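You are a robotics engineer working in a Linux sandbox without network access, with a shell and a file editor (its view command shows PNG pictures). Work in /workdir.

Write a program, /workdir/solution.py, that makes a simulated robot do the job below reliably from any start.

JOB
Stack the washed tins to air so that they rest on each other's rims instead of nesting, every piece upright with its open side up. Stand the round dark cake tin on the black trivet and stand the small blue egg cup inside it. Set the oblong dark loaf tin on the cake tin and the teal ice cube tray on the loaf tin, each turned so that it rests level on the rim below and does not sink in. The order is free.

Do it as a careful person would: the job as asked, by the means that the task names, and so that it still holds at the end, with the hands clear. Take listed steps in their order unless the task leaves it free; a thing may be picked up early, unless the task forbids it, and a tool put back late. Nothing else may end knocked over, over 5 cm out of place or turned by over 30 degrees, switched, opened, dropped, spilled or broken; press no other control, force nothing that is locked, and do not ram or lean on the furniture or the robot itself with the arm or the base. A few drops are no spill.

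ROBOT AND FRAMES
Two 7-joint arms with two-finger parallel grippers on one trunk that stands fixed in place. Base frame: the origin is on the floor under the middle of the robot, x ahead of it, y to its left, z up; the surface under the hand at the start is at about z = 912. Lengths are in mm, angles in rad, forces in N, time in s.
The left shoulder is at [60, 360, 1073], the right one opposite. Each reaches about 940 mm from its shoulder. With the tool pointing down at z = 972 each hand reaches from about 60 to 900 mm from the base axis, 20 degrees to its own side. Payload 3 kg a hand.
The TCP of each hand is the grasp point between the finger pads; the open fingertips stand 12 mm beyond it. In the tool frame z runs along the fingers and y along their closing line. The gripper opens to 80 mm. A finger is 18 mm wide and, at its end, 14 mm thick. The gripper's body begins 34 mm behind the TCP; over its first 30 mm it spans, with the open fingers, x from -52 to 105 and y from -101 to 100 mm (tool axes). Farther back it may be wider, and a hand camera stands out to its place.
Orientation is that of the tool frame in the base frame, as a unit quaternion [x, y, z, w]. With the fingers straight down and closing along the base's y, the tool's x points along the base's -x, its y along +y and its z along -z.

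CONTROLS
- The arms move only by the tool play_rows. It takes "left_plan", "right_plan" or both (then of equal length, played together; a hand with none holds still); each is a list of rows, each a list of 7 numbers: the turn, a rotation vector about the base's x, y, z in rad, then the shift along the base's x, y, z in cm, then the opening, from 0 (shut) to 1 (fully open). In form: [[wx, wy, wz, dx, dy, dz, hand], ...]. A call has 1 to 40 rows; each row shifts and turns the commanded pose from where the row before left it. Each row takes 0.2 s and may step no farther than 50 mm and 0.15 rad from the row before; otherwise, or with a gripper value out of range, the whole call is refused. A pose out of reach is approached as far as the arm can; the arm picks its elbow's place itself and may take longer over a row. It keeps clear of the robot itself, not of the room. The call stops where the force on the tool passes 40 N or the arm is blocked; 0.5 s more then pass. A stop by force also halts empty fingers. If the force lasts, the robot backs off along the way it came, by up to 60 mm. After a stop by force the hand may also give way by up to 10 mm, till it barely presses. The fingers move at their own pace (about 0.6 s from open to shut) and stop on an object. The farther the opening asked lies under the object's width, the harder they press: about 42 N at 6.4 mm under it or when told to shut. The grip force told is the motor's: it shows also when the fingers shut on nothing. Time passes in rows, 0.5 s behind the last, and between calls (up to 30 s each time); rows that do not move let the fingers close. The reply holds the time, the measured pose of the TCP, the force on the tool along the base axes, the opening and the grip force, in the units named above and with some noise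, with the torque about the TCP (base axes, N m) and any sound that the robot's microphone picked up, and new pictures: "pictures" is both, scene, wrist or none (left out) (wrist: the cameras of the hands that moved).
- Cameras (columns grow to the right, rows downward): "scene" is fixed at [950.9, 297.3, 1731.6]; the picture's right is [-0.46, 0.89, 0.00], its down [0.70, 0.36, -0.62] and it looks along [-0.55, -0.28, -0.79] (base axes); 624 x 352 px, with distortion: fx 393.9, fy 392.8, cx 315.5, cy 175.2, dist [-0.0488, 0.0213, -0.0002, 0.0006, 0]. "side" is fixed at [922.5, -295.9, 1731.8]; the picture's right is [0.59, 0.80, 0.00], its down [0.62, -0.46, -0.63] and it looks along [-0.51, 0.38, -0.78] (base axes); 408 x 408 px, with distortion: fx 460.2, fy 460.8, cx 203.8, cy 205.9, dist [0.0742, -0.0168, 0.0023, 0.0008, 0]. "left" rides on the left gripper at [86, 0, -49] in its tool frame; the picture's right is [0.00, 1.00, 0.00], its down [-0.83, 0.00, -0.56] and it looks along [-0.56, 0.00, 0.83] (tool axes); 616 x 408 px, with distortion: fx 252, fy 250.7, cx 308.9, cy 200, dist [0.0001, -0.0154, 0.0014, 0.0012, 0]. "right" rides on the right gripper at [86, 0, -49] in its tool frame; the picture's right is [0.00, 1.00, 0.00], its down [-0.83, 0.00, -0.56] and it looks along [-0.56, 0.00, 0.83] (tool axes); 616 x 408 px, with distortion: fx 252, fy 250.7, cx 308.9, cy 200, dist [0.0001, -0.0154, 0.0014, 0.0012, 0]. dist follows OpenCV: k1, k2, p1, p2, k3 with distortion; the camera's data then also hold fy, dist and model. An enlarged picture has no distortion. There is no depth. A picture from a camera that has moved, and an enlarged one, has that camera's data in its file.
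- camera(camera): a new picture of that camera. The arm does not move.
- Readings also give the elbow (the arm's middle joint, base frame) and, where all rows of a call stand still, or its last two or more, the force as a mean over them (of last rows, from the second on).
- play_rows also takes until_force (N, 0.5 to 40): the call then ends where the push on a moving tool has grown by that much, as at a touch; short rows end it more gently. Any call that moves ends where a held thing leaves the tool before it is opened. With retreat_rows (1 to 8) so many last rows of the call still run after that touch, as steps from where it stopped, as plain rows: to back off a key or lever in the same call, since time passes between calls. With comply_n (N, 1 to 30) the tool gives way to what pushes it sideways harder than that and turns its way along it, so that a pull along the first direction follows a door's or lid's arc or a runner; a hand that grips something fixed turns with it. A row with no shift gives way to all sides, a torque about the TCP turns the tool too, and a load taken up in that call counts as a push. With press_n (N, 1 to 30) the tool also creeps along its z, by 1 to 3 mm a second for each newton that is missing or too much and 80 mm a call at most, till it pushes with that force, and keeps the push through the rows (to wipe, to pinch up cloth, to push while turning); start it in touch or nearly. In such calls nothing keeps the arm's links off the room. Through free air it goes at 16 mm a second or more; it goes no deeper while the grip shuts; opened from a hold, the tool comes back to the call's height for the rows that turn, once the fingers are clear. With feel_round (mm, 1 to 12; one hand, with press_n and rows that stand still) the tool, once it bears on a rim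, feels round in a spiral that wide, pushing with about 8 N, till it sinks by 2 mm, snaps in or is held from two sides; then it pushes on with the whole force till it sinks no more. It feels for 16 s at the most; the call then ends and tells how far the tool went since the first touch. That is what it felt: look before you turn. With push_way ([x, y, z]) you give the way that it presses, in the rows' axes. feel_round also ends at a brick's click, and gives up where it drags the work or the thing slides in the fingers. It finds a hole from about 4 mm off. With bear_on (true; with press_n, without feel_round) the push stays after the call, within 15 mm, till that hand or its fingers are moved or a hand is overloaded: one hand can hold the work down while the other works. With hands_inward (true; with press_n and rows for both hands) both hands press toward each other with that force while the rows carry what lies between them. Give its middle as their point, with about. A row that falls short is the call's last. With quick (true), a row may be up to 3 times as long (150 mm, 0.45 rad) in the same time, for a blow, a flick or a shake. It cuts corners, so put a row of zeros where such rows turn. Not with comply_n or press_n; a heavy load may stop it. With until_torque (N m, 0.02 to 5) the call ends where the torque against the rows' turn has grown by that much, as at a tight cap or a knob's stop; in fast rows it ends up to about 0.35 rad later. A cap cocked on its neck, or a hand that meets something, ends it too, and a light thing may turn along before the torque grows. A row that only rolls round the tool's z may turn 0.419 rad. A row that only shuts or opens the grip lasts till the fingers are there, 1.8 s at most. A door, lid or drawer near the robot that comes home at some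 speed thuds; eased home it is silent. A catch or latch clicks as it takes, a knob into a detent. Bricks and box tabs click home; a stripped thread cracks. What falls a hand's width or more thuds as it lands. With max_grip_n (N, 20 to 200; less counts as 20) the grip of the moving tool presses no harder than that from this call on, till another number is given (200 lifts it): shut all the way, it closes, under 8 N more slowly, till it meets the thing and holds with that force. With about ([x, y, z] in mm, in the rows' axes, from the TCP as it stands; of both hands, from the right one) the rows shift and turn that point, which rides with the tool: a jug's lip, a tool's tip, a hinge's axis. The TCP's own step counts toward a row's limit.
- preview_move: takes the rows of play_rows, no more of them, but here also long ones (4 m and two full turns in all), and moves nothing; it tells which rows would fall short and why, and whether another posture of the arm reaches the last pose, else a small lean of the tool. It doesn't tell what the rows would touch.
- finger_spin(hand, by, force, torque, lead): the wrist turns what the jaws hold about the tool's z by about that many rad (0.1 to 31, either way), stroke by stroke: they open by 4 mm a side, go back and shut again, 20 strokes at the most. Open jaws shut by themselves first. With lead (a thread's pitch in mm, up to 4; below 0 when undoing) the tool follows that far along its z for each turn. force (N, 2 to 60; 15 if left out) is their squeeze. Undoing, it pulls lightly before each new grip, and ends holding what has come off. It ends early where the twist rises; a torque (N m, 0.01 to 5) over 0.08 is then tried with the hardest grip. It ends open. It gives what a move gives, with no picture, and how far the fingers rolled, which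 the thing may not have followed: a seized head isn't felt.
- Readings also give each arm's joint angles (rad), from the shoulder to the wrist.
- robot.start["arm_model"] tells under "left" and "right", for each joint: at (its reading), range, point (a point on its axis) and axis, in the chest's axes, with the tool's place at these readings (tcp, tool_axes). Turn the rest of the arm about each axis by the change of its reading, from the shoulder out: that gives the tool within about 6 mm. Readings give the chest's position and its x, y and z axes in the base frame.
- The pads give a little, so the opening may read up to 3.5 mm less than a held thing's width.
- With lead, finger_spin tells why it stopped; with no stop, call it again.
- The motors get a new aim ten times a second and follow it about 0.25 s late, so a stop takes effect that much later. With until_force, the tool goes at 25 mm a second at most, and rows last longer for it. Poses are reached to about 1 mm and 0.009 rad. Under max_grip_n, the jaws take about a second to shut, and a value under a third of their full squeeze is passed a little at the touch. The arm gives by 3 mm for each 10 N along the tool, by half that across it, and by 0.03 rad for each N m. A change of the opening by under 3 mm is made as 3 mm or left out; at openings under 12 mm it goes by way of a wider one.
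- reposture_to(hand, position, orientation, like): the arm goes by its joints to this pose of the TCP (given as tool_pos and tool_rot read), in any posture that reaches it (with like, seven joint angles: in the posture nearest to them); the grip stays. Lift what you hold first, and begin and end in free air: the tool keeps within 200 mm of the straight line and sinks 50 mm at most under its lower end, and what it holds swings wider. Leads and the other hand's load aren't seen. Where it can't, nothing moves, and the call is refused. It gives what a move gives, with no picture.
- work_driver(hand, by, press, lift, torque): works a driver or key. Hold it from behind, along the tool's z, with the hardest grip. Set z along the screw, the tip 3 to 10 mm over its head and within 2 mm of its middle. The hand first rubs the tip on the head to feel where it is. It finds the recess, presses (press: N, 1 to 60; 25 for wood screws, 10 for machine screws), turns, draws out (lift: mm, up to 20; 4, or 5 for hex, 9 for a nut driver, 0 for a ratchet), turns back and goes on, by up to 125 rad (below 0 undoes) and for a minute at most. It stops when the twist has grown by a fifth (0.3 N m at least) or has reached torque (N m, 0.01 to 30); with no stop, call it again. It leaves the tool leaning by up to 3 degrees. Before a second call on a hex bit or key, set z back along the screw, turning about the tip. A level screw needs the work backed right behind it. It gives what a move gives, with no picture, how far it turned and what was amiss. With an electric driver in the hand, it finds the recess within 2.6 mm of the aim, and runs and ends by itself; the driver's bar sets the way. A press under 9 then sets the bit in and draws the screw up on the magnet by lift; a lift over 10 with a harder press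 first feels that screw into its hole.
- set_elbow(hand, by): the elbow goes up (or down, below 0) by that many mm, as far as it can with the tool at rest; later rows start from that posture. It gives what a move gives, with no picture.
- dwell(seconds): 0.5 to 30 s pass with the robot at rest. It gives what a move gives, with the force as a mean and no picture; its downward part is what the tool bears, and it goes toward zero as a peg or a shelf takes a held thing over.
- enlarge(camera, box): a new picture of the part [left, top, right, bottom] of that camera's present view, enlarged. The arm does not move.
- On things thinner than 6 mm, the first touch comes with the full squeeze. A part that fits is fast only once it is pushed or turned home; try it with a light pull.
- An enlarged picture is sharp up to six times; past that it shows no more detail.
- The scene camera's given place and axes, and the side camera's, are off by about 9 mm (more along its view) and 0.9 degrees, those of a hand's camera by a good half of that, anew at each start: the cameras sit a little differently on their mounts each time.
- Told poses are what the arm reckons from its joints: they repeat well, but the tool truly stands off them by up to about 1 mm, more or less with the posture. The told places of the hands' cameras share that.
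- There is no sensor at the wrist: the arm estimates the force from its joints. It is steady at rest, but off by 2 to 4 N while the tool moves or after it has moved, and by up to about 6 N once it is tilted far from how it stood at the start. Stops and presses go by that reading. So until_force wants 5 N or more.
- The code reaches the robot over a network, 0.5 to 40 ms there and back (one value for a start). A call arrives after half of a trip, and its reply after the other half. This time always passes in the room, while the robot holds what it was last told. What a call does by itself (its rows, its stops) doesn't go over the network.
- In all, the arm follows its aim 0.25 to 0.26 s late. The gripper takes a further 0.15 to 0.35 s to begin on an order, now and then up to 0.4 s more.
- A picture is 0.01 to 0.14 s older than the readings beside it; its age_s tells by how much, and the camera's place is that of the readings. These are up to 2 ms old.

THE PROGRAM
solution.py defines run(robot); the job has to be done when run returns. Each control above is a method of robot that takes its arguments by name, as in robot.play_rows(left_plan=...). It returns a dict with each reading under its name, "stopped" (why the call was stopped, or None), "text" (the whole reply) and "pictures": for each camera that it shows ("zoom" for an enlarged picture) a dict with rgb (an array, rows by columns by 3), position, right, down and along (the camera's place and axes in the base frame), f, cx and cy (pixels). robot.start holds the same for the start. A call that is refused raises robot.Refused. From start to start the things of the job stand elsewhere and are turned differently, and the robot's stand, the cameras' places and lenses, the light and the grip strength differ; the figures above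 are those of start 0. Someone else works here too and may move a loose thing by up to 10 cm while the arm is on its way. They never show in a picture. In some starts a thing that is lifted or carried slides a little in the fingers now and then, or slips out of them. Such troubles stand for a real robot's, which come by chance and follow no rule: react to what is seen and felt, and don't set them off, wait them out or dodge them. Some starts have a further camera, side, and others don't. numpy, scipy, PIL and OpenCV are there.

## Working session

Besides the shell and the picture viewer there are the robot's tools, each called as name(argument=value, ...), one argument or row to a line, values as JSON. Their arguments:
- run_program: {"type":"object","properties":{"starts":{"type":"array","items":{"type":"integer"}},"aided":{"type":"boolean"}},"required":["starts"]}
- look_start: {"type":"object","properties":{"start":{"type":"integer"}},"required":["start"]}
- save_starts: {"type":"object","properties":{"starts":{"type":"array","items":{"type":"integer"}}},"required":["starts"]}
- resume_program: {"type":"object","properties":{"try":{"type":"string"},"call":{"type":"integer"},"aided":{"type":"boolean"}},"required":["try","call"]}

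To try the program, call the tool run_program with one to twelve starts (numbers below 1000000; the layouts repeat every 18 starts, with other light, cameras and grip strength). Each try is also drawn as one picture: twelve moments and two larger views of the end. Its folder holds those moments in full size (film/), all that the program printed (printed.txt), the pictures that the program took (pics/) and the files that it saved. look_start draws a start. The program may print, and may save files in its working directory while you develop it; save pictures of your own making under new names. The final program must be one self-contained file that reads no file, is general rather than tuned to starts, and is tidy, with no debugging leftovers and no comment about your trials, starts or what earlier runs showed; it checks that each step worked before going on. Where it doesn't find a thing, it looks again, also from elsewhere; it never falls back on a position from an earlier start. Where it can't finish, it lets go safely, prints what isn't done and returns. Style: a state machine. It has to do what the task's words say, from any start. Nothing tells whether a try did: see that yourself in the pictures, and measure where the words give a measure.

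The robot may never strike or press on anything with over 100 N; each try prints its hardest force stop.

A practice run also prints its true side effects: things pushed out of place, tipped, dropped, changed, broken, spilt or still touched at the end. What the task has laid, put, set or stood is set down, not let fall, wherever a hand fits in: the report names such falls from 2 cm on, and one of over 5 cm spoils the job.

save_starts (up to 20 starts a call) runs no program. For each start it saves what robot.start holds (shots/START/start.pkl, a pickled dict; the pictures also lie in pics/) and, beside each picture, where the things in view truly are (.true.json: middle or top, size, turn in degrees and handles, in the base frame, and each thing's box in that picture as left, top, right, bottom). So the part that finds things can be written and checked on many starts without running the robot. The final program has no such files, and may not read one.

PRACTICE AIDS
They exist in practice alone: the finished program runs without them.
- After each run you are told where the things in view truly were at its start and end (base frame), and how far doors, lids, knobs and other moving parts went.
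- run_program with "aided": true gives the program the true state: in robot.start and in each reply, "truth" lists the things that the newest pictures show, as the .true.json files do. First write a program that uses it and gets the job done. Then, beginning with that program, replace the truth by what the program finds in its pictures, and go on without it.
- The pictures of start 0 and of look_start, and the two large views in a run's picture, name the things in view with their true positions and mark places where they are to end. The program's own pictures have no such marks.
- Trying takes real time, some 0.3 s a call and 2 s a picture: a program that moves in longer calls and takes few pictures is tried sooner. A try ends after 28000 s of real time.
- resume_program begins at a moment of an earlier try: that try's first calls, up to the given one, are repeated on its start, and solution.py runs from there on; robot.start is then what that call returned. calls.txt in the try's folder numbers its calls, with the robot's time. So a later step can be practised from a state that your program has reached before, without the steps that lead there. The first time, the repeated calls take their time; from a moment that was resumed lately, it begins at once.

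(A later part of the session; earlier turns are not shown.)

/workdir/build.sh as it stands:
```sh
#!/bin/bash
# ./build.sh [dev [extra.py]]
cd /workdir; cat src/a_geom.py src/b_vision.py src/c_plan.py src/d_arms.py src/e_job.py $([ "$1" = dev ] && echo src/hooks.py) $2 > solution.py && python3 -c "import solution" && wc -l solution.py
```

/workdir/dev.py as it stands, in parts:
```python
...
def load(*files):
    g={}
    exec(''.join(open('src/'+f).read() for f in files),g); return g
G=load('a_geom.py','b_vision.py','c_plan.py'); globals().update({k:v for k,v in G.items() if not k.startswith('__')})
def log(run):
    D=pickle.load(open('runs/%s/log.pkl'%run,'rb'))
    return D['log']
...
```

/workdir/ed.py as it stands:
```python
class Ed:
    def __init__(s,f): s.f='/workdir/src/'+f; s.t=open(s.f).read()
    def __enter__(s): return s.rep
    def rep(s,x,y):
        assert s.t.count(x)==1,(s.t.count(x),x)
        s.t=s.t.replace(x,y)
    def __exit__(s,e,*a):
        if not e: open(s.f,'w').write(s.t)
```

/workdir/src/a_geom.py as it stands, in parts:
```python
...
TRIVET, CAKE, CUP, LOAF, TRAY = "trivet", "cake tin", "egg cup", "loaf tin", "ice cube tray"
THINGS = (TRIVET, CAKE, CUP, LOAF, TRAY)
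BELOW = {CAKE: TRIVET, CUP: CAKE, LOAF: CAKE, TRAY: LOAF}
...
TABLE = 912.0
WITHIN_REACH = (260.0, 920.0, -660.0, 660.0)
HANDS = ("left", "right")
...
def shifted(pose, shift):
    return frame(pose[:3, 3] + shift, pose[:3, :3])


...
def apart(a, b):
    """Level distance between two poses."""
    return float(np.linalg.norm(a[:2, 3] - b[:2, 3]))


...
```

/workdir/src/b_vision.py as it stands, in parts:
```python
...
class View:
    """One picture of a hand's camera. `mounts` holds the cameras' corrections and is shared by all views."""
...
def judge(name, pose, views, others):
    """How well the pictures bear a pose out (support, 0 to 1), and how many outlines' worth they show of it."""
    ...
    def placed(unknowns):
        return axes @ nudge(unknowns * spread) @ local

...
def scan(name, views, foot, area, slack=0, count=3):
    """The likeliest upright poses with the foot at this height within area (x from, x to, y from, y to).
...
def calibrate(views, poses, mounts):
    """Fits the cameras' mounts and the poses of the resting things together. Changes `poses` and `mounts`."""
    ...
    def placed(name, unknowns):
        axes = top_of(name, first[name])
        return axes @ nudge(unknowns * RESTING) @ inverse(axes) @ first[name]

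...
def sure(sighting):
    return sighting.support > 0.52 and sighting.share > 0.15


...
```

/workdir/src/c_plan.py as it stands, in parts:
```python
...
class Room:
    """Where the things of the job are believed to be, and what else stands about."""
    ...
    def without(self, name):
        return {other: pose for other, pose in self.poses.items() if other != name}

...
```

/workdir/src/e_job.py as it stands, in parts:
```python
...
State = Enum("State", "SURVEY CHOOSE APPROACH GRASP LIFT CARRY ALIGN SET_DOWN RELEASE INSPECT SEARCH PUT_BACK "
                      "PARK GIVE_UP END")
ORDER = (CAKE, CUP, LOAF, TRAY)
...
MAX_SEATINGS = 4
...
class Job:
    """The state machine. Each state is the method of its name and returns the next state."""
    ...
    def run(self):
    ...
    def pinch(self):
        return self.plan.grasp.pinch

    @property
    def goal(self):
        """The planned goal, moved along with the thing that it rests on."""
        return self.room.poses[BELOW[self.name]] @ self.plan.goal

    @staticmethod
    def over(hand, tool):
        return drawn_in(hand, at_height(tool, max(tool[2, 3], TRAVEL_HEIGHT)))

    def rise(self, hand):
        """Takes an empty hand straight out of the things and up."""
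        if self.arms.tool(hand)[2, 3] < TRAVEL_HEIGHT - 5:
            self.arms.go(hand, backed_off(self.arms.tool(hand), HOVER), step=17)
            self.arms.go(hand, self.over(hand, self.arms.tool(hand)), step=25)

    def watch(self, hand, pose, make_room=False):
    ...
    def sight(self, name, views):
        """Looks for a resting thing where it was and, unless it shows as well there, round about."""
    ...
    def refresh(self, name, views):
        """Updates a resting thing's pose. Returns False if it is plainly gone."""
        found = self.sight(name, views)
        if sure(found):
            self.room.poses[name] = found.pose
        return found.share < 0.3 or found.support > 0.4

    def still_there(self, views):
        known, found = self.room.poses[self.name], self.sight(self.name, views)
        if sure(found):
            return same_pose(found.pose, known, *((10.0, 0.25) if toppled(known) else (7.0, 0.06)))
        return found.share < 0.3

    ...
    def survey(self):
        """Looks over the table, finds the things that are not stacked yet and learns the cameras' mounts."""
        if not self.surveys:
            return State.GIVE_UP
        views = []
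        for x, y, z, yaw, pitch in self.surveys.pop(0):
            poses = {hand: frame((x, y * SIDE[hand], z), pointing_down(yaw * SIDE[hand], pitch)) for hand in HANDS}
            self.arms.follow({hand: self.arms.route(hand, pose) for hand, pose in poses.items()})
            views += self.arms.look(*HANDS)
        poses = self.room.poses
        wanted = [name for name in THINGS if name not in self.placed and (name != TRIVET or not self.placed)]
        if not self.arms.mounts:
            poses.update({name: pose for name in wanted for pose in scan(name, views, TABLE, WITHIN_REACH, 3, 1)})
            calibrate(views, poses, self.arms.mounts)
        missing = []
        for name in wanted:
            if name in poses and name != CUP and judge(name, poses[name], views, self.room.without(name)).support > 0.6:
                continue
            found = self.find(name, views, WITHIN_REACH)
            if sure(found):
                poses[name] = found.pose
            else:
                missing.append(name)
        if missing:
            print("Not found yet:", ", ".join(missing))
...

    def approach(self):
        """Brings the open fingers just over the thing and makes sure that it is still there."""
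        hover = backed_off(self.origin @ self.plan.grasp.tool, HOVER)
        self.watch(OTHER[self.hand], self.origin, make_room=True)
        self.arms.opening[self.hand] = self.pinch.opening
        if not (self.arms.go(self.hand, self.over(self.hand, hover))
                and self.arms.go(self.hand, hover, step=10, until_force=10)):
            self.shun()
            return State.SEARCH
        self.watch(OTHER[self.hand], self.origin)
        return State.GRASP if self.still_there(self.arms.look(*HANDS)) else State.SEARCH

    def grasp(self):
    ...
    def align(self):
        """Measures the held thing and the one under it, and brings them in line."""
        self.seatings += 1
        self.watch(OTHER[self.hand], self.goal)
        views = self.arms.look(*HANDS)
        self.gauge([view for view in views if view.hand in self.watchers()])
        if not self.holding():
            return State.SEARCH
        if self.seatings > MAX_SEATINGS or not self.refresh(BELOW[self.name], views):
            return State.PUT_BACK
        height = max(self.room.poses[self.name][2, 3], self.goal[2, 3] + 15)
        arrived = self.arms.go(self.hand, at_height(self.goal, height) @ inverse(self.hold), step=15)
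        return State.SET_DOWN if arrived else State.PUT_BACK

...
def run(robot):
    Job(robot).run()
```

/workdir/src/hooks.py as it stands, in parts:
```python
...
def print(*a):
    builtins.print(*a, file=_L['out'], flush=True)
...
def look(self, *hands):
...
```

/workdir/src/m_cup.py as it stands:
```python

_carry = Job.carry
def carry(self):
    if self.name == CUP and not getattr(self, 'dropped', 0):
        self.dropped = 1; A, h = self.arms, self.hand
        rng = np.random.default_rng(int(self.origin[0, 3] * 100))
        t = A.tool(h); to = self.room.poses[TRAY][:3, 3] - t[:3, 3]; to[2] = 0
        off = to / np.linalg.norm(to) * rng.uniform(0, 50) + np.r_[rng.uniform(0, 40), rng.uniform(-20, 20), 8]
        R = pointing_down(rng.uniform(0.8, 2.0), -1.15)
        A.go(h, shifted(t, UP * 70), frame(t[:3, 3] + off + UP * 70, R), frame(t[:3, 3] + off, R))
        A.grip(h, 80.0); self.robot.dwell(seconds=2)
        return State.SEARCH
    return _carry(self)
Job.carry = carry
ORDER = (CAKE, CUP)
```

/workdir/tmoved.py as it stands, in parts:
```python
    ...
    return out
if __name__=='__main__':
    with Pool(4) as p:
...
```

View /workdir/runs/014_start8/film.png

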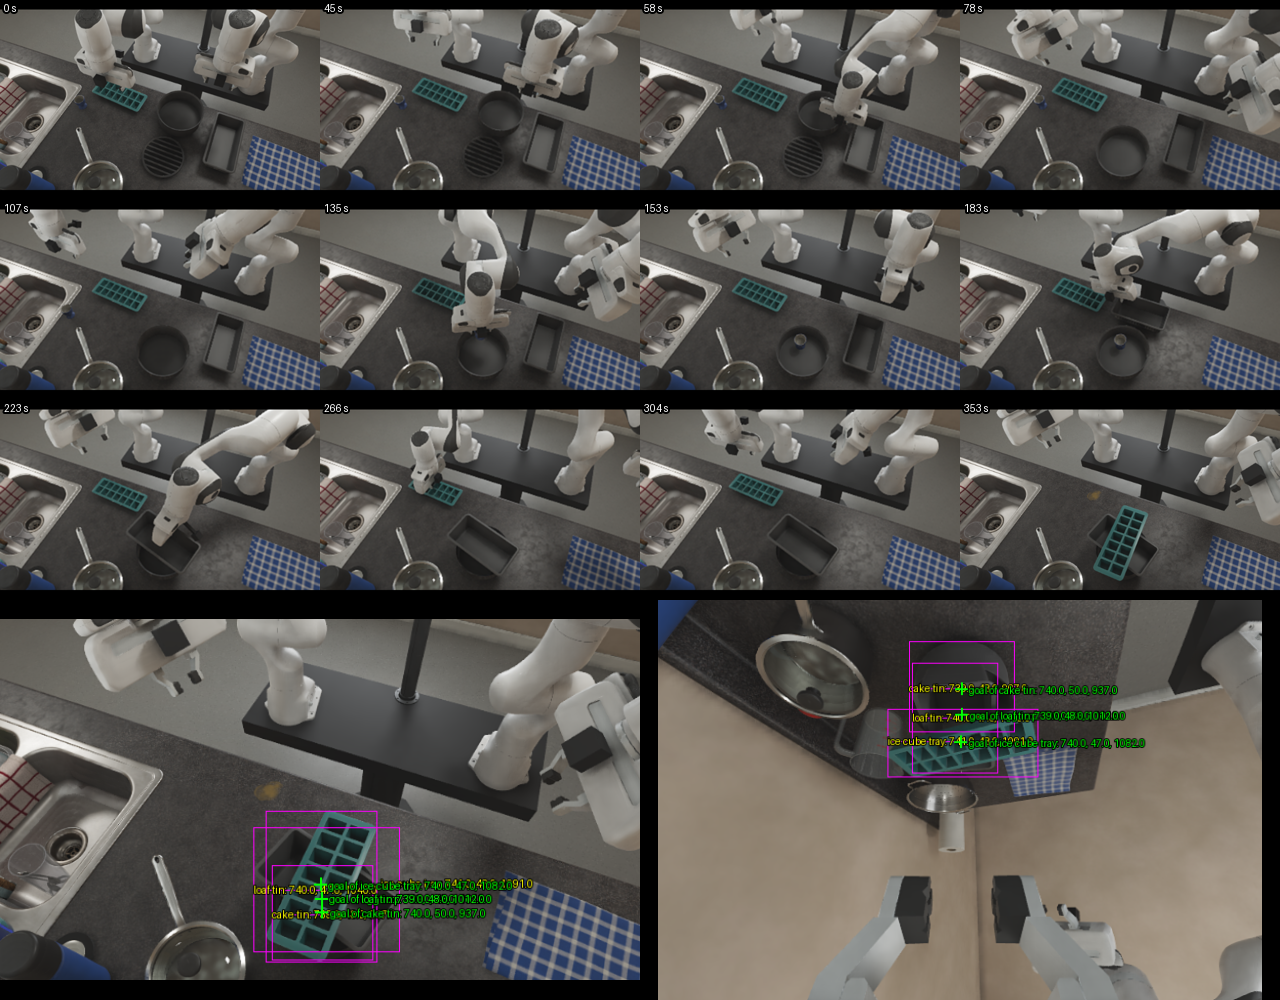

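```bash
cd /workdir && cat dev.py | head -40; cat > taudit.py <<'EOF'
import pickle,glob,sys,time
from multiprocessing import Pool
exec(''.join(open('src/'+f).read() for f in ('a_geom.py','b_vision.py','c_plan.py','d_arms.py','e_job.py')))
def mk(e):
    pic=dict(e['pic']); pic['rgb']=cv2.imdecode(pic['rgb'],cv2.IMREAD_UNCHANGED)
    return View(e['cam'],pic,e['mounts'],e['tools'],e['widths'])
def one(run):
    L=pickle.load(open(run+'/log.pkl','rb'))['log']; out=[]
    rng=np.random.default_rng(1)
    for step in sorted({e['step'] for e in L if e['tag']=='approach'}):
        es=[e for e in L if e['step']==step]; views=[mk(e) for e in es]; e=es[0]
        J=Job.__new__(Job); J.room=Room(); J.room.poses=dict(e['poses']); J.name=e['name']
        k=ORDER.index(e['name'])
        for n in ([TRIVET] if k==0 else [])+list(ORDER[k+1:]):
            known=e['poses'][n]
            f=J.sight(n,views)
            a=rng.uniform(0,6.28); d=rng.uniform(25,100)
            J.room.poses[n]=shifted(known,(d*math.cos(a),d*math.sin(a),0))
            g=J.sight(n,views); J.room.poses[n]=known
            out.append('%s %-13s %-13s still: sup %.2f sh %.2f off %5.1f | moved %3d: sup %.2f sh %.2f off %5.1f'%(run[-7:],e['name'],n,f.support,f.share,apart(f.pose,known),d,g.support,g.share,apart(g.pose,known)))
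    return out
if __name__=='__main__':
    with Pool(2) as p:
        for o in p.map(one,sorted(glob.glob('runs/012_*'))):
            print('\n'.join(o))
EOF
time python3 taudit.py > audit.txt; cat audit.txt
```

```text
import pickle,glob,sys,time,math,numpy as np,cv2,mont
np.set_printoptions(suppress=True,linewidth=200)
def load(*files):
    g={}
    exec(''.join(open('src/'+f).read() for f in files),g); return g
G=load('a_geom.py','b_vision.py','c_plan.py'); globals().update({k:v for k,v in G.items() if not k.startswith('__')})
def log(run):
    D=pickle.load(open('runs/%s/log.pkl'%run,'rb'))
    return D['log']
def rgb(e): return cv2.imdecode(e['pic']['rgb'],1)
def tpose(t):
    return upright([t['centre'][0],t['centre'][1],t['centre'][2]-HEIGHT[t['name']]/2],math.radians(t['yaw']))
def mkview(e,mounts=None):
    return View(e['cam'],dict(e['pic'],rgb=rgb(e)),e['mounts'] if mounts is None else mounts,e['tools'],e['widths'])
def err(n,p,t):
    c=apply(p,[0,0,HEIGHT[n]/2])-np.array(t['centre'])
    a=0 if n in('cake tin','egg cup') else math.degrees(wrap(yaw_of(p)-math.radians(t['yaw']),math.pi))
    return np.round(np.r_[c,a,math.degrees(tilt_of(p))-t['tilt']],1)
def draw(v,rgb,poses,scale=2,gamma=0.7):
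    im=cv2.resize(((rgb[...,::-1]/255.)**gamma*255).astype(np.uint8),None,fx=scale,fy=scale,interpolation=cv2.INTER_CUBIC)
    m=cv2.resize(v.free,None,fx=scale,fy=scale)<0.5; im[m]=im[m]*0.8+np.array([0,0,40])
    for n,p in poses.items():
        P=apply(p,EDGES[n][0]); s=v.seen_edges(n,p,{a:b for a,b in poses.items() if a!=n})
        for (u,w),ok in zip((v.project(P)+0.5)*scale-0.5,s):
            if ok and abs(u)<5000 and abs(w)<5000: im[int(round(w)),int(round(u))]=(0,255,255)
    return im
start34 cake tin      trivet        still: sup 0.72 sh 0.95 off   0.8 | moved  96: sup 0.72 sh 0.95 off   0.9
start34 cake tin      egg cup       still: sup 0.00 sh 0.00 off   0.0 | moved  96: sup 0.00 sh 0.00 off  96.1
start34 cake tin      loaf tin      still: sup 0.79 sh 0.63 off   0.6 | moved  56: sup 0.79 sh 0.63 off   0.6
start34 cake tin      ice cube tray still: sup 0.62 sh 0.60 off   1.0 | moved  55: sup 0.62 sh 0.60 off   1.0
start34 cake tin      trivet        still: sup 0.73 sh 1.49 off   0.9 | moved  27: sup 0.73 sh 1.49 off   0.9
start34 cake tin      egg cup       still: sup 0.00 sh 0.00 off   0.0 | moved  65: sup 0.00 sh 0.00 off  65.4
start34 cake tin      loaf tin      still: sup 0.71 sh 0.72 off   0.5 | moved  84: sup 0.72 sh 0.73 off   1.3
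start34 cake tin      ice cube tray still: sup 0.82 sh 0.86 off   0.5 | moved  59: sup 0.82 sh 0.86 off   0.6
start34 egg cup       loaf tin      still: sup 0.00 sh 0.00 off   0.0 | moved  55: sup 0.00 sh 0.00 off  55.2
start34 egg cup       ice cube tray still: sup 0.81 sh 1.48 off   1.1 | moved  44: sup 0.81 sh 1.48 off   1.2
start34 loaf tin      ice cube tray still: sup 0.00 sh 0.00 off   0.0 | moved  46: sup 0.00 sh 0.00 off  46.0
start35 cake tin      trivet        still: sup 0.82 sh 0.98 off   1.1 | moved  96: sup 0.82 sh 0.98 off   1.2
start35 cake tin      egg cup       still: sup 0.00 sh 0.00 off   0.0 | moved  96: sup 0.18 sh 0.96 off  95.2
start35 cake tin      loaf tin      still: sup 0.81 sh 0.64 off   1.1 | moved  56: sup 0.80 sh 0.64 off   1.2
start35 cake tin      ice cube tray still: sup 0.70 sh 0.57 off   2.5 | moved  55: sup 0.70 sh 0.57 off   2.5
start35 egg cup       loaf tin      still: sup 0.00 sh 0.00 off   0.0 | moved  27: sup 0.00 sh 0.00 off  27.1
start35 egg cup       ice cube tray still: sup 0.75 sh 1.47 off   0.6 | moved  65: sup 0.75 sh 1.48 off   0.6
start35 loaf tin      ice cube tray still: sup 0.00 sh 0.00 off   0.0 | moved  84: sup 0.00 sh 0.00 off  84.1
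start36 cake tin      trivet        still: sup 0.69 sh 1.20 off   0.6 | moved  96: sup 0.69 sh 1.20 off   0.5
start36 cake tin      egg cup       still: sup 0.00 sh 0.00 off   0.0 | moved  96: sup 0.00 sh 0.00 off  96.1
start36 cake tin      loaf tin      still: sup 0.74 sh 0.96 off   1.1 | moved  56: sup 0.73 sh 0.96 off   1.3
start36 cake tin      ice cube tray still: sup 0.77 sh 0.84 off   1.5 | moved  55: sup 0.77 sh 0.84 off   1.5
start36 cake tin      trivet        still: sup 0.70 sh 1.21 off   0.8 | moved  27: sup 0.71 sh 1.21 off   0.7
start36 cake tin      egg cup       still: sup 0.00 sh 0.00 off   0.0 | moved  65: sup 0.00 sh 0.00 off  65.4
start36 cake tin      loaf tin      still: sup 0.75 sh 0.96 off   0.2 | moved  84: sup 0.74 sh 0.96 off   0.4
start36 cake tin      ice cube tray still: sup 0.81 sh 0.80 off   1.4 | moved  59: sup 0.81 sh 0.80 off   1.4
start36 egg cup       loaf tin      still: sup 0.00 sh 0.00 off   0.0 | moved  55: sup 0.00 sh 0.00 off  55.2
start36 egg cup       ice cube tray still: sup 0.83 sh 1.21 off   0.3 | moved  44: sup 0.83 sh 1.21 off   0.3
start36 loaf tin      ice cube tray still: sup 0.00 sh 0.00 off   0.0 | moved  46: sup 0.00 sh 0.00 off  46.0
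start37 cake tin      trivet        still: sup 0.72 sh 0.94 off   1.1 | moved  96: sup 0.72 sh 0.94 off   1.1
start37 cake tin      egg cup       still: sup 0.00 sh 0.00 off   0.0 | moved  96: sup 0.29 sh 0.84 off  99.1
start37 cake tin      loaf tin      still: sup 0.70 sh 0.55 off   0.3 | moved  56: sup 0.70 sh 0.55 off   0.4
start37 cake tin      ice cube tray still: sup 0.80 sh 0.92 off   1.5 | moved  55: sup 0.80 sh 0.91 off   1.5
start37 egg cup       loaf tin      still: sup 0.00 sh 0.00 off   0.0 | moved  27: sup 0.00 sh 0.00 off  27.1
start37 egg cup       ice cube tray still: sup 0.71 sh 1.65 off   0.2 | moved  65: sup 0.72 sh 1.65 off   0.4
start37 egg cup       loaf tin      still: sup 0.00 sh 0.00 off   0.0 | moved  84: sup 0.00 sh 0.00 off  84.1
start37 egg cup       ice cube tray still: sup 0.74 sh 1.13 off   0.9 | moved  59: sup 0.75 sh 1.13 off   1.0
start37 egg cup       loaf tin      still: sup 0.00 sh 0.00 off   0.0 | moved  55: sup 0.00 sh 0.00 off  55.2
start37 egg cup       ice cube tray still: sup 0.70 sh 1.21 off   0.9 | moved  44: sup 0.70 sh 1.21 off   1.0
start37 egg cup       loaf tin      still: sup 0.00 sh 0.00 off   0.0 | moved  46: sup 0.00 sh 0.00 off  46.0
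start37 egg cup       ice cube tray still: sup 0.71 sh 1.13 off   1.1 | moved  98: sup 0.72 sh 1.13 off   1.1
start37 egg cup       loaf tin      still: sup 0.00 sh 0.00 off   0.0 | moved  79: sup 0.00 sh 0.00 off  79.4
start37 egg cup       ice cube tray still: sup 0.71 sh 1.17 off   1.8 | moved  45: sup 0.71 sh 1.17 off   2.0
start37 egg cup       loaf tin      still: sup 0.00 sh 0.00 off   0.0 | moved  97: sup 0.00 sh 0.00 off  97.7
start37 egg cup       ice cube tray still: sup 0.72 sh 1.17 off   0.3 | moved  33: sup 0.72 sh 1.17 off   0.4
start37 loaf tin      ice cube tray still: sup 0.00 sh 0.00 off   0.0 | moved  83: sup 0.00 sh 0.00 off  83.3
start38 cake tin      trivet        still: sup 0.72 sh 1.25 off   0.1 | moved  96: sup 0.71 sh 1.25 off   0.2
start38 cake tin      egg cup       still: sup 0.00 sh 0.00 off   0.0 | moved  96: sup 0.00 sh 0.00 off  96.1
start38 cake tin      loaf tin      still: sup 0.73 sh 0.81 off   7.5 | moved  56: sup 0.73 sh 0.80 off   8.5
start38 cake tin      ice cube tray still: sup 0.86 sh 1.02 off   0.1 | moved  55: sup 0.86 sh 1.02 off   0.0
start38 egg cup       loaf tin      still: sup 0.00 sh 0.00 off   0.0 | moved  27: sup 0.00 sh 0.00 off  27.1
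start38 egg cup       ice cube tray still: sup 0.86 sh 1.26 off   1.3 | moved  65: sup 0.86 sh 1.26 off   1.2
start38 loaf tin      ice cube tray still: sup 0.00 sh 0.00 off   0.0 | moved  84: sup 0.13 sh 0.12 off  89.7
start39 cake tin      trivet        still: sup 0.79 sh 1.00 off   1.4 | moved  96: sup 0.79 sh 1.00 off   1.3
start39 cake tin      egg cup       still: sup 0.00 sh 0.00 off   0.0 | moved  96: sup 0.00 sh 0.00 off  96.1
start39 cake tin      loaf tin      still: sup 0.68 sh 0.78 off   0.6 | moved  56: sup 0.68 sh 0.78 off   0.4
start39 cake tin      ice cube tray still: sup 0.78 sh 0.86 off   2.0 | moved  55: sup 0.78 sh 0.86 off   2.1
start39 egg cup       loaf tin      still: sup 0.00 sh 0.00 off   0.0 | moved  27: sup 0.00 sh 0.00 off  27.1
start39 egg cup       ice cube tray still: sup 0.86 sh 1.20 off   0.4 | moved  65: sup 0.86 sh 1.20 off   0.4
start39 loaf tin      ice cube tray still: sup 0.00 sh 0.00 off   0.0 | moved  84: sup 0.00 sh 0.00 off  84.1
start40 cake tin      trivet        still: sup 0.73 sh 1.25 off   1.2 | moved  96: sup 0.74 sh 1.25 off   1.1
start40 cake tin      egg cup       still: sup 0.00 sh 0.00 off   0.0 | moved  96: sup 0.42 sh 0.84 off 100.1
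start40 cake tin      loaf tin      still: sup 0.65 sh 0.70 off   1.6 | moved  56: sup 0.65 sh 0.70 off   3.3
start40 cake tin      ice cube tray still: sup 0.88 sh 1.10 off   0.6 | moved  55: sup 0.88 sh 1.10 off   0.7
start40 egg cup       loaf tin      still: sup 0.00 sh 0.00 off   0.0 | moved  27: sup 0.00 sh 0.00 off  27.1
start40 egg cup       ice cube tray still: sup 0.87 sh 1.75 off   0.7 | moved  65: sup 0.87 sh 1.75 off   0.7
start40 egg cup       loaf tin      still: sup 0.00 sh 0.00 off   0.0 | moved  84: sup 0.00 sh 0.00 off  84.1
start40 egg cup       ice cube tray still: sup 0.83 sh 1.47 off   0.6 | moved  59: sup 0.82 sh 1.47 off   0.6
start40 loaf tin      ice cube tray still: sup 0.00 sh 0.00 off   0.0 | moved  55: sup 0.00 sh 0.00 off  55.2
start41 cake tin      trivet        still: sup 0.73 sh 1.25 off   1.0 | moved  96: sup 0.72 sh 1.25 off   1.1
start41 cake tin      egg cup       still: sup 0.00 sh 0.00 off   0.0 | moved  96: sup 0.14 sh 0.18 off 100.3
start41 cake tin      loaf tin      still: sup 0.76 sh 0.81 off   0.6 | moved  56: sup 0.73 sh 0.81 off   1.0
start41 cake tin      ice cube tray still: sup 0.84 sh 0.82 off   0.9 | moved  55: sup 0.84 sh 0.82 off   0.9
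start41 egg cup       loaf tin      still: sup 0.00 sh 0.00 off   0.0 | moved  27: sup 0.00 sh 0.00 off  27.1
start41 egg cup       ice cube tray still: sup 0.79 sh 1.03 off   1.3 | moved  65: sup 0.79 sh 1.03 off   1.3
start41 loaf tin      ice cube tray still: sup 0.70 sh 0.74 off   1.4 | moved  84: sup 0.70 sh 0.74 off   1.7
start41 loaf tin      ice cube tray still: sup 0.00 sh 0.00 off   0.0 | moved  59: sup 0.00 sh 0.00 off  59.0
start42 cake tin      trivet        still: sup 0.76 sh 1.38 off   0.6 | moved  96: sup 0.76 sh 1.38 off   0.5
start42 cake tin      egg cup       still: sup 0.00 sh 0.00 off   0.0 | moved  96: sup 0.00 sh 0.00 off  96.1
start42 cake tin      loaf tin      still: sup 0.73 sh 0.76 off   0.6 | moved  56: sup 0.73 sh 0.76 off   0.8
start42 cake tin      ice cube tray still: sup 0.83 sh 1.08 off   1.1 | moved  55: sup 0.83 sh 1.08 off   1.1
start42 egg cup       loaf tin      still: sup 0.00 sh 0.00 off   0.0 | moved  27: sup 0.00 sh 0.00 off  27.1
start42 egg cup       ice cube tray still: sup 0.80 sh 1.19 off   1.0 | moved  65: sup 0.80 sh 1.19 off   1.0
start42 loaf tin      ice cube tray still: sup 0.00 sh 0.00 off   0.0 | moved  84: sup 0.13 sh 0.13 off  86.4
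start43 cake tin      trivet        still: sup 0.66 sh 1.16 off   0.7 | moved  96: sup 0.66 sh 1.16 off   0.7
start43 cake tin      egg cup       still: sup 0.00 sh 0.00 off   0.0 | moved  96: sup 0.28 sh 0.20 off  95.4
start43 cake tin      loaf tin      still: sup 0.77 sh 1.07 off   0.4 | moved  56: sup 0.77 sh 1.07 off   0.4
start43 cake tin      ice cube tray still: sup 0.79 sh 0.82 off   0.9 | moved  55: sup 0.79 sh 0.82 off   0.9
start43 egg cup       loaf tin      still: sup 0.00 sh 0.00 off   0.0 | moved  27: sup 0.00 sh 0.00 off  27.1
start43 egg cup       ice cube tray still: sup 0.79 sh 1.31 off   0.9 | moved  65: sup 0.78 sh 1.31 off   0.9
start43 loaf tin      ice cube tray still: sup 0.00 sh 0.00 off   0.0 | moved  84: sup 0.09 sh 0.06 off  87.5
start44 cake tin      trivet        still: sup 0.71 sh 1.07 off   0.4 | moved  96: sup 0.71 sh 1.07 off   0.4
start44 cake tin      egg cup       still: sup 0.00 sh 0.00 off   0.0 | moved  96: sup 0.00 sh 0.00 off  96.1
start44 cake tin      loaf tin      still: sup 0.78 sh 0.84 off   0.2 | moved  56: sup 0.79 sh 0.84 off   0.4
start44 cake tin      ice cube tray still: sup 0.71 sh 0.21 off   0.4 | moved  55: sup 0.71 sh 0.21 off   0.5
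start44 cake tin      trivet        still: sup 0.71 sh 1.42 off   0.7 | moved  27: sup 0.71 sh 1.42 off   0.7
start44 cake tin      egg cup       still: sup 0.00 sh 0.00 off   0.0 | moved  65: sup 0.00 sh 0.00 off  65.4
start44 cake tin      loaf tin      still: sup 0.78 sh 0.88 off   0.2 | moved  84: sup 0.78 sh 0.88 off   0.3
start44 cake tin      ice cube tray still: sup 0.82 sh 0.36 off   0.1 | moved  59: sup 0.82 sh 0.36 off   0.2
start44 egg cup       loaf tin      still: sup 0.00 sh 0.00 off   0.0 | moved  55: sup 0.00 sh 0.00 off  55.2
start44 egg cup       ice cube tray still: sup 0.87 sh 1.11 off   1.4 | moved  44: sup 0.87 sh 1.11 off   1.5
start44 loaf tin      ice cube tray still: sup 0.00 sh 0.00 off   0.0 | moved  46: sup 0.00 sh 0.00 off  46.0
start45 cake tin      trivet        still: sup 0.73 sh 1.00 off   0.3 | moved  96: sup 0.72 sh 1.00 off   0.3
start45 cake tin      egg cup       still: sup 0.00 sh 0.00 off   0.0 | moved  96: sup 0.26 sh 0.62 off  96.1
start45 cake tin      loaf tin      still: sup 0.75 sh 0.56 off   1.2 | moved  56: sup 0.75 sh 0.56 off   1.5
start45 cake tin      ice cube tray still: sup 0.78 sh 0.81 off   0.9 | moved  55: sup 0.78 sh 0.82 off   0.9
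start45 egg cup       loaf tin      still: sup 0.00 sh 0.00 off   0.0 | moved  27: sup 0.00 sh 0.00 off  27.1
start45 egg cup       ice cube tray still: sup 0.86 sh 1.78 off   0.5 | moved  65: sup 0.86 sh 1.78 off   0.5
start45 loaf tin      ice cube tray still: sup 0.68 sh 0.38 off   2.9 | moved  84: sup 0.68 sh 0.39 off   2.2
real	0m54.659s
user	1m24.385s
sys	0m1.108s
```

```bash
cd /workdir && python3 - <<'EOF'
from ed import Ed
with Ed('e_job.py') as rep:
    rep('''    def still_there(self, views):
''', '''    def notice_moves(self, views):
        """Follows the other things on the table, in case that one of them has been moved."""
        for name in self.loose():
            if name != self.name:
                found = self.sight(name, views)
                if sure(found) and found.share > 0.4 and apart(found.pose, self.room.poses[name]) > 15:
                    self.room.poses[name] = found.pose

    def still_there(self, views):
''')
    rep('''    @staticmethod
    def over(hand, tool):
''', '''    def loose(self):
        """The things that are not part of the stack yet."""
        return [name for name in THINGS if (CAKE if name == TRIVET else name) not in self.placed]

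    @staticmethod
    def over(hand, tool):
''')
    rep('''        poses = self.room.poses
        wanted = [name for name in THINGS if name not in self.placed and (name != TRIVET or not self.placed)]
        if not self.arms.mounts:
            poses.update({name: pose for name in wanted for pose in scan(name, views, TABLE, WITHIN_REACH, 3, 1)})
            calibrate(views, poses, self.arms.mounts)
        missing = []
        for name in wanted:
''', '''        poses = self.room.poses
        if not self.arms.mounts:
            poses.update({name: pose for name in THINGS for pose in scan(name, views, TABLE, WITHIN_REACH, 3, 1)})
            calibrate(views, poses, self.arms.mounts)
        missing = []
        for name in self.loose():
''')
    rep('''        return State.GRASP if self.still_there(self.arms.look(*HANDS)) else State.SEARCH
''', '''        views = self.arms.look(*HANDS)
        self.notice_moves(views)
        return State.GRASP if self.still_there(views) else State.SEARCH
''')
    rep('''        if self.seatings > MAX_SEATINGS or not self.refresh(BELOW[self.name], views):
            return State.PUT_BACK
''', '''        if not self.refresh(BELOW[self.name], views):
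            self.placed.discard(LOAF)  # if it was laid already, it has been upset and is laid again
            return State.PUT_BACK
        if self.seatings > MAX_SEATINGS:
            return State.PUT_BACK
''')
EOF
sed -n '/def survey/,/def choose/p' src/e_job.py; grep -h "sight" runs/012*/out.txt runs/014*/out.txt | awk '{k=$2; for(i=1;i<=NF;i++){if($i=="sup")s=$(i+1); if($i=="share")h=$(i+1)}; if (s<0.5) print k,s,h}' | sort | uniq -c | sort -k3 | head -50
```

```text
    def survey(self):
        """Looks over the table, finds the things that are not stacked yet and learns the cameras' mounts."""
        if not self.surveys:
            return State.GIVE_UP
        views = []
        for x, y, z, yaw, pitch in self.surveys.pop(0):
            poses = {hand: frame((x, y * SIDE[hand], z), pointing_down(yaw * SIDE[hand], pitch)) for hand in HANDS}
            self.arms.follow({hand: self.arms.route(hand, pose) for hand, pose in poses.items()})
            views += self.arms.look(*HANDS)
        poses = self.room.poses
        if not self.arms.mounts:
            poses.update({name: pose for name in THINGS for pose in scan(name, views, TABLE, WITHIN_REACH, 3, 1)})
            calibrate(views, poses, self.arms.mounts)
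        missing = []
        for name in self.loose():
            if name in poses and name != CUP and judge(name, poses[name], views, self.room.without(name)).support > 0.6:
                continue
            found = self.find(name, views, WITHIN_REACH)
            if sure(found):
                poses[name] = found.pose
            else:
                missing.append(name)
        if missing:
            print("Not found yet:", ", ".join(missing))
            return State.SURVEY
        if not self.room.homes:
            calibrate(views, poses, self.arms.mounts)
            self.room.homes, self.room.relief = dict(poses), relief(views, poses)
        return State.CHOOSE

    def choose(self):
      1 trivet 0.43 0.17
      1 trivet 0.46 0.17
      1 trivet 0.48 0.16
      1 trivet 0.48 0.17
      1 trivet 0.49 0.17
```

```bash
cd /workdir && python3 - <<'EOF'
from ed import Ed
with Ed('e_job.py') as rep:
    rep('''        """Looks over the table, finds the things that are not stacked yet and learns the cameras' mounts."""
''', '''        """Looks over the table: at first for all things and to learn the cameras' mounts, later for a lost one."""
''')
    rep('''        for name in self.loose():
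            if name in poses and name != CUP and judge(name, poses[name], views, self.room.without(name)).support > 0.6:
                continue
''', '''        for name in [self.name] if self.name else THINGS:
            if name in poses and name != CUP and judge(name, poses[name], views, self.room.without(name)).support > 0.6:
                continue
''')
    rep('''    def loose(self):
        """The things that are not part of the stack yet."""
        return [name for name in THINGS if (CAKE if name == TRIVET else name) not in self.placed]

''', '')
    rep('''        """Follows the other things on the table, in case that one of them has been moved."""
        for name in self.loose():
            if name != self.name:
''', '''        """Follows the other things that are not part of the stack yet, in case that one has been moved."""
        for name in THINGS:
            if name != self.name and (CAKE if name == TRIVET else name) not in self.placed:
''')
EOF
./build.sh dev src/m_cup.py
```

```text
1543 solution.py
```

run_program(
  starts=[18,19,20,21,22,23,24,25,26,27,28,29],
  aided=true,
)

```text
start 18: the program ran to its end; ended at 233 s after 109 calls; force stops 0; side effects: none; picture: runs/015_start18/film.png
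truly, at the start (base frame, mm): cake tin middle [455.0, 100.0, 949.0], turned -91.0 degrees; trivet middle [690.0, 100.0, 921.0], turned -90.0 degrees; egg cup middle [514.0, -315.0, 943.0], turned -93.0 degrees; loaf tin middle [550.0, 320.0, 947.0], turned 0.0 degrees; ice cube tray middle [513.0, -97.0, 928.0], turned -178.0 degrees; saucepan lid middle [903.0, -66.0, 1027.0], turned -130.0 degrees
truly, at the end (base frame, mm): cake tin middle [690.0, 96.0, 967.0], turned -91.0 degrees; trivet middle [690.0, 100.0, 921.0], turned -90.0 degrees; egg cup middle [652.0, 71.0, 965.0], turned -22.0 degrees; loaf tin middle [550.0, 320.0, 947.0], turned 0.0 degrees; ice cube tray middle [513.0, -97.0, 928.0], turned -178.0 degrees
truly, parts that move: top left unit drawer slides from 0 (shut) to 600 (open) mm: 0 at the start, 0 to 0 on the way, 0 at the end; dial turns from 0 (shut) to 355 (open) degrees: 0 at the start, 0 to 0 on the way, 0 at the end

start 19: the program ran to its end; ended at 179 s after 83 calls; force stops 0; side effects: none; picture: runs/015_start19/film.png
truly, at the start (base frame, mm): cake tin middle [530.0, 100.0, 949.0], turned 0.0 degrees; trivet middle [740.0, 100.0, 921.0], turned -90.0 degrees; egg cup middle [640.0, -204.0, 943.0], turned -161.0 degrees; loaf tin middle [590.0, 304.0, 947.0], turned -7.0 degrees; ice cube tray middle [580.0, -90.0, 928.0], turned 0.0 degrees; tea towel middle [618.0, 600.0, 915.0], its own corners [[493.0, 442.0, 913.0], [498.0, 443.0, 915.0], [497.0, 450.0, 916.0], [498.0, 454.0, 918.0]], 26% lying open
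truly, at the end (base frame, mm): cake tin middle [739.0, 96.0, 967.0], turned 17.0 degrees; trivet middle [740.0, 100.0, 921.0], turned -90.0 degrees; egg cup middle [700.0, 71.0, 965.0], turned -149.0 degrees; loaf tin middle [590.0, 304.0, 947.0], turned -7.0 degrees; ice cube tray middle [580.0, -90.0, 928.0], turned 0.0 degrees
truly, parts that move: top left unit drawer slides from 0 (shut) to 600 (open) mm: 0 at the start, 0 to 0 on the way, 0 at the end; dial turns from 0 (shut) to 355 (open) degrees: 0 at the start, 0 to 0 on the way, 0 at the end; dishwasher program dial turns from 0 (shut) to 240 (open) degrees: 0 at the start, 0 to 0 on the way, 0 at the end

start 20: the program ran to its end; ended at 227 s after 110 calls; force stops 0; side effects: none; picture: runs/015_start20/film.png
truly, at the start (base frame, mm): cake tin middle [530.0, 0.0, 949.0], turned 0.0 degrees; trivet middle [740.0, 0.0, 921.0], turned -90.0 degrees; egg cup middle [573.0, -454.0, 943.0], turned -82.0 degrees; loaf tin middle [536.0, 233.0, 947.0], turned 14.0 degrees; ice cube tray middle [580.0, -190.0, 928.0], turned 0.0 degrees; tea towel middle [618.0, 500.0, 915.0], its own corners [[493.0, 342.0, 913.0], [498.0, 343.0, 915.0], [497.0, 350.0, 916.0], [498.0, 354.0, 918.0]], 26% lying open
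truly, at the end (base frame, mm): cake tin middle [738.0, -3.0, 967.0], turned 14.0 degrees; trivet middle [740.0, 0.0, 921.0], turned -90.0 degrees; egg cup middle [714.0, -19.0, 965.0], turned 11.0 degrees; loaf tin middle [536.0, 233.0, 947.0], turned 14.0 degrees; ice cube tray middle [580.0, -190.0, 928.0], turned 0.0 degrees
truly, parts that move: dishwasher program dial turns from 0 (shut) to 240 (open) degrees: 0 at the start, 0 to 0 on the way, 0 at the end; top left unit drawer slides from 0 (shut) to 600 (open) mm: 0 at the start, 0 to 0 on the way, 0 at the end; dial turns from 0 (shut) to 355 (open) degrees: 0 at the start, 0 to 0 on the way, 0 at the end

start 21: the program ran to its end; ended at 278 s after 128 calls; force stops 0; side effects: none; picture: runs/015_start21/film.png
truly, at the start (base frame, mm): cake tin middle [430.0, 50.0, 949.0], turned 0.0 degrees; trivet middle [640.0, 50.0, 921.0], turned -90.0 degrees; egg cup middle [360.0, -330.0, 943.0], turned -21.0 degrees; loaf tin middle [450.0, 264.0, 947.0], turned 176.0 degrees; ice cube tray middle [480.0, -140.0, 928.0], turned 0.0 degrees; saucepan lid middle [853.0, -116.0, 1027.0], turned -130.0 degrees; saucepan middle [800.0, -180.0, 961.0], turned -130.0 degrees; flask cup middle [950.0, -320.0, 1144.0], turned -90.0 degrees; measuring jug middle [890.0, 80.0, 984.0], turned -60.0 degrees; vacuum flask middle [950.0, -320.0, 1038.0], turned -90.0 degrees; dial middle [960.0, -50.0, 960.0], turned to 0.0 degrees (shut 0.0, open 355.0); tea towel middle [518.0, 550.0, 915.0], its own corners [[393.0, 392.0, 913.0], [398.0, 393.0, 915.0], [397.0, 400.0, 916.0], [398.0, 405.0, 918.0]], 26% lying open
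truly, at the end (base frame, mm): cake tin middle [640.0, 49.0, 967.0], turned 13.0 degrees; trivet middle [640.0, 50.0, 921.0], turned -90.0 degrees; egg cup middle [628.0, 58.0, 965.0], turned 154.0 degrees; loaf tin middle [450.0, 264.0, 947.0], turned 176.0 degrees; ice cube tray middle [480.0, -139.0, 928.0], turned -1.0 degrees
truly, parts that move: dial turns from 0 (shut) to 355 (open) degrees: 0 at the start, 0 to 0 on the way, 0 at the end

start 22: the program ran to its end; ended at 157 s after 80 calls; force stops 0; side effects: none; picture: runs/015_start22/film.png
truly, at the start (base frame, mm): cake tin middle [530.0, 50.0, 949.0], turned 0.0 degrees; trivet middle [740.0, 50.0, 921.0], turned -90.0 degrees; egg cup middle [532.0, -247.0, 943.0], turned 3.0 degrees; loaf tin middle [528.0, 273.0, 947.0], turned -178.0 degrees; ice cube tray middle [580.0, -140.0, 928.0], turned 0.0 degrees; tea towel middle [618.0, 550.0, 915.0], its own corners [[493.0, 392.0, 913.0], [498.0, 393.0, 915.0], [497.0, 400.0, 916.0], [498.0, 404.0, 918.0]], 26% lying open; saucepan lid middle [953.0, -116.0, 1027.0], turned -130.0 degrees
truly, at the end (base frame, mm): cake tin middle [738.0, 48.0, 967.0], turned -2.0 degrees; trivet middle [740.0, 50.0, 921.0], turned -90.0 degrees; egg cup middle [700.0, 21.0, 965.0], turned -12.0 degrees; loaf tin middle [528.0, 273.0, 947.0], turned -178.0 degrees; ice cube tray middle [580.0, -140.0, 928.0], turned 0.0 degrees
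truly, parts that move: top left unit drawer slides from 0 (shut) to 600 (open) mm: 0 at the start, 0 to 0 on the way, 0 at the end; dial turns from 0 (shut) to 355 (open) degrees: 0 at the start, 0 to 0 on the way, 0 at the end

start 23: the program ran to its end; ended at 179 s after 84 calls; force stops 0; side effects: egg cup tipped; egg cup was dropped, not set down; egg cup was let fall 12 cm into its place; picture: runs/015_start23/film.png
truly, at the start (base frame, mm): cake tin middle [530.0, 0.0, 949.0], turned 0.0 degrees; trivet middle [740.0, 0.0, 921.0], turned -90.0 degrees; egg cup middle [780.0, -466.0, 943.0], turned 20.0 degrees; loaf tin middle [600.0, 220.0, 947.0], turned 0.0 degrees; ice cube tray middle [534.0, -200.0, 928.0], turned 12.0 degrees; tea towel middle [618.0, 500.0, 915.0], its own corners [[493.0, 342.0, 913.0], [498.0, 343.0, 915.0], [497.0, 350.0, 916.0], [498.0, 354.0, 918.0]], 26% lying open
truly, at the end (base frame, mm): cake tin middle [739.0, -3.0, 967.0], turned 11.0 degrees; trivet middle [740.0, 0.0, 921.0], turned -90.0 degrees; egg cup middle [862.0, -495.0, 935.0], turned 3.0 degrees; loaf tin middle [600.0, 220.0, 947.0], turned 0.0 degrees; ice cube tray middle [534.0, -200.0, 928.0], turned 12.0 degrees; saucepan lid middle [953.0, -166.0, 1027.0], turned -130.0 degrees; saucepan middle [900.0, -230.0, 961.0], turned -130.0 degrees; colander middle [940.0, 330.0, 974.0], turned -80.0 degrees; flask cup middle [1050.0, -370.0, 1144.0], turned -90.0 degrees; measuring jug middle [990.0, 30.0, 984.0], turned -60.0 degrees; tea towel middle [618.0, 500.0, 915.0], its own corners [[493.0, 342.0, 913.0], [498.0, 343.0, 915.0], [497.0, 350.0, 916.0], [498.0, 354.0, 918.0]], 26% lying open
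truly, parts that move: top left unit drawer slides from 0 (shut) to 600 (open) mm: 0 at the start, 0 to 0 on the way, 0 at the end; dial turns from 0 (shut) to 355 (open) degrees: 0 at the start, 0 to 0 on the way, 0 at the end

start 24: the program ran to its end; ended at 261 s after 121 calls; force stops 0; side effects: none; picture: runs/015_start24/film.png
truly, at the start (base frame, mm): cake tin middle [530.0, 100.0, 949.0], turned 0.0 degrees; trivet middle [740.0, 100.0, 921.0], turned -90.0 degrees; egg cup middle [467.0, -329.0, 943.0], turned -71.0 degrees; loaf tin middle [631.0, 323.0, 947.0], turned 158.0 degrees; ice cube tray middle [580.0, -90.0, 928.0], turned 0.0 degrees; tea towel middle [618.0, 600.0, 915.0], its own corners [[493.0, 442.0, 913.0], [498.0, 443.0, 915.0], [497.0, 450.0, 916.0], [498.0, 454.0, 918.0]], 26% lying open
truly, at the end (base frame, mm): cake tin middle [737.0, 99.0, 967.0], turned 20.0 degrees; trivet middle [740.0, 100.0, 921.0], turned -90.0 degrees; egg cup middle [726.0, 109.0, 965.0], turned -76.0 degrees; loaf tin middle [631.0, 323.0, 947.0], turned 158.0 degrees; ice cube tray middle [580.0, -90.0, 928.0], turned 0.0 degrees
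truly, parts that move: top left unit drawer slides from 0 (shut) to 600 (open) mm: 0 at the start, 0 to 0 on the way, 0 at the end; dial turns from 0 (shut) to 355 (open) degrees: 0 at the start, 0 to 0 on the way, 0 at the end; dishwasher program dial turns from 0 (shut) to 240 (open) degrees: 0 at the start, 0 to 0 on the way, 0 at the end

start 25: the program ran to its end; ended at 305 s after 146 calls; force stops 0; side effects: none; picture: runs/015_start25/film.png
truly, at the start (base frame, mm): cake tin middle [480.0, 100.0, 949.0], turned 0.0 degrees; trivet middle [690.0, 100.0, 921.0], turned -90.0 degrees; egg cup middle [576.0, -255.0, 943.0], turned 107.0 degrees; loaf tin middle [550.0, 320.0, 947.0], turned 0.0 degrees; ice cube tray middle [516.0, -99.0, 928.0], turned 4.0 degrees; saucepan lid middle [903.0, -66.0, 1027.0], turned -130.0 degrees; saucepan middle [850.0, -130.0, 961.0], turned -130.0 degrees; flask cup middle [1000.0, -269.0, 1144.0], turned -90.0 degrees; tea towel middle [568.0, 600.0, 915.0], its own corners [[443.0, 442.0, 913.0], [448.0, 443.0, 915.0], [447.0, 450.0, 916.0], [447.0, 455.0, 918.0]], 26% lying open; measuring jug middle [940.0, 130.0, 984.0], turned -60.0 degrees; vacuum flask middle [1000.0, -269.0, 1038.0], turned -90.0 degrees
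truly, at the end (base frame, mm): cake tin middle [689.0, 99.0, 967.0], turned 5.0 degrees; trivet middle [690.0, 100.0, 921.0], turned -90.0 degrees; egg cup middle [650.0, 74.0, 965.0], turned 75.0 degrees; loaf tin middle [550.0, 320.0, 947.0], turned 0.0 degrees; ice cube tray middle [516.0, -99.0, 928.0], turned 4.0 degrees
truly, parts that move: dial turns from 0 (shut) to 355 (open) degrees: 0 at the start, 0 to 0 on the way, 0 at the end

start 26: the program ran to its end; ended at 217 s after 100 calls; force stops 0; side effects: none; picture: runs/015_start26/film.png
truly, at the start (base frame, mm): cake tin middle [530.0, 50.0, 949.0], turned 0.0 degrees; trivet middle [740.0, 50.0, 921.0], turned -90.0 degrees; egg cup middle [649.0, -415.0, 943.0], turned -70.0 degrees; loaf tin middle [600.0, 270.0, 947.0], turned 0.0 degrees; ice cube tray middle [532.0, -267.0, 928.0], turned -94.0 degrees; tea towel middle [618.0, 550.0, 915.0], its own corners [[493.0, 392.0, 913.0], [498.0, 393.0, 915.0], [497.0, 400.0, 916.0], [498.0, 404.0, 918.0]], 26% lying open; saucepan lid middle [953.0, -116.0, 1027.0], turned -130.0 degrees; colander middle [940.0, 380.0, 974.0], turned -80.0 degrees; saucepan middle [900.0, -180.0, 961.0], turned -130.0 degrees
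truly, at the end (base frame, mm): cake tin middle [738.0, 47.0, 967.0], turned 0.0 degrees; trivet middle [740.0, 50.0, 921.0], turned -90.0 degrees; egg cup middle [700.0, 21.0, 965.0], turned 79.0 degrees; loaf tin middle [600.0, 270.0, 947.0], turned 0.0 degrees; ice cube tray middle [532.0, -267.0, 928.0], turned -94.0 degrees
truly, parts that move: top left unit drawer slides from 0 (shut) to 600 (open) mm: 0 at the start, 0 to 0 on the way, 0 at the end; dial turns from 0 (shut) to 355 (open) degrees: 0 at the start, 0 to 0 on the way, 0 at the end; dishwasher program dial turns from 0 (shut) to 240 (open) degrees: 0 at the start, 0 to 0 on the way, 0 at the end

start 27: the program ran to its end; ended at 234 s after 110 calls; force stops 0; side effects: none; picture: runs/015_start27/film.png
truly, at the start (base frame, mm): cake tin middle [514.0, 28.0, 949.0], turned -178.0 degrees; trivet middle [740.0, 0.0, 921.0], turned -90.0 degrees; egg cup middle [557.0, -296.0, 943.0], turned -123.0 degrees; loaf tin middle [550.0, 223.0, 947.0], turned 2.0 degrees; ice cube tray middle [580.0, -190.0, 928.0], turned 0.0 degrees; tea towel middle [618.0, 500.0, 915.0], its own corners [[493.0, 342.0, 913.0], [498.0, 343.0, 915.0], [497.0, 350.0, 916.0], [498.0, 354.0, 918.0]], 26% lying open; saucepan lid middle [953.0, -166.0, 1027.0], turned -130.0 degrees; saucepan middle [900.0, -230.0, 961.0], turned -130.0 degrees; flask cup middle [1050.0, -370.0, 1144.0], turned -90.0 degrees
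truly, at the end (base frame, mm): cake tin middle [740.0, -1.0, 967.0], turned -158.0 degrees; trivet middle [740.0, 0.0, 921.0], turned -90.0 degrees; egg cup middle [701.0, 24.0, 965.0], turned -53.0 degrees; loaf tin middle [550.0, 223.0, 947.0], turned 2.0 degrees; ice cube tray middle [581.0, -188.0, 928.0], turned 0.0 degrees
truly, parts that move: dishwasher program dial turns from 0 (shut) to 240 (open) degrees: 0 at the start, 0 to 0 on the way, 0 at the end; dial turns from 0 (shut) to 355 (open) degrees: 0 at the start, 0 to 0 on the way, 0 at the end

start 28: the program ran to its end; ended at 253 s after 119 calls; force stops 0; side effects: none; picture: runs/015_start28/film.png
truly, at the start (base frame, mm): cake tin middle [530.0, 100.0, 949.0], turned 0.0 degrees; trivet middle [740.0, 100.0, 921.0], turned -90.0 degrees; egg cup middle [559.0, -387.0, 943.0], turned -159.0 degrees; loaf tin middle [632.0, 316.0, 947.0], turned 170.0 degrees; ice cube tray middle [574.0, -173.0, 928.0], turned -84.0 degrees
truly, at the end (base frame, mm): cake tin middle [739.0, 99.0, 967.0], turned 5.0 degrees; trivet middle [740.0, 100.0, 921.0], turned -90.0 degrees; egg cup middle [727.0, 107.0, 965.0], turned -174.0 degrees; loaf tin middle [632.0, 316.0, 947.0], turned 170.0 degrees; ice cube tray middle [574.0, -173.0, 928.0], turned -84.0 degrees
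truly, parts that move: dishwasher program dial turns from 0 (shut) to 240 (open) degrees: 0 at the start, 0 to 0 on the way, 0 at the end; top left unit drawer slides from 0 (shut) to 600 (open) mm: 0 at the start, 0 to 0 on the way, 0 at the end; dial turns from 0 (shut) to 355 (open) degrees: 0 at the start, 0 to 0 on the way, 0 at the end

start 29: the program ran to its end; ended at 355 s after 165 calls; force stops 0; side effects: none; picture: runs/015_start29/film.png
truly, at the start (base frame, mm): cake tin middle [480.0, 100.0, 949.0], turned 0.0 degrees; trivet middle [690.0, 100.0, 921.0], turned -90.0 degrees; egg cup middle [639.0, -386.0, 943.0], turned 122.0 degrees; loaf tin middle [550.0, 320.0, 947.0], turned 0.0 degrees; ice cube tray middle [530.0, -90.0, 928.0], turned 0.0 degrees; tea towel middle [568.0, 600.0, 915.0], its own corners [[443.0, 442.0, 913.0], [448.0, 443.0, 915.0], [447.0, 450.0, 916.0], [448.0, 454.0, 918.0]], 26% lying open
truly, at the end (base frame, mm): cake tin middle [690.0, 98.0, 967.0], turned 0.0 degrees; trivet middle [690.0, 100.0, 921.0], turned -90.0 degrees; egg cup middle [679.0, 107.0, 965.0], turned -175.0 degrees; loaf tin middle [550.0, 320.0, 947.0], turned 0.0 degrees; ice cube tray middle [530.0, -90.0, 928.0], turned 0.0 degrees
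truly, parts that move: dial turns from 0 (shut) to 355 (open) degrees: 0 at the start, 0 to 0 on the way, 0 at the end
```

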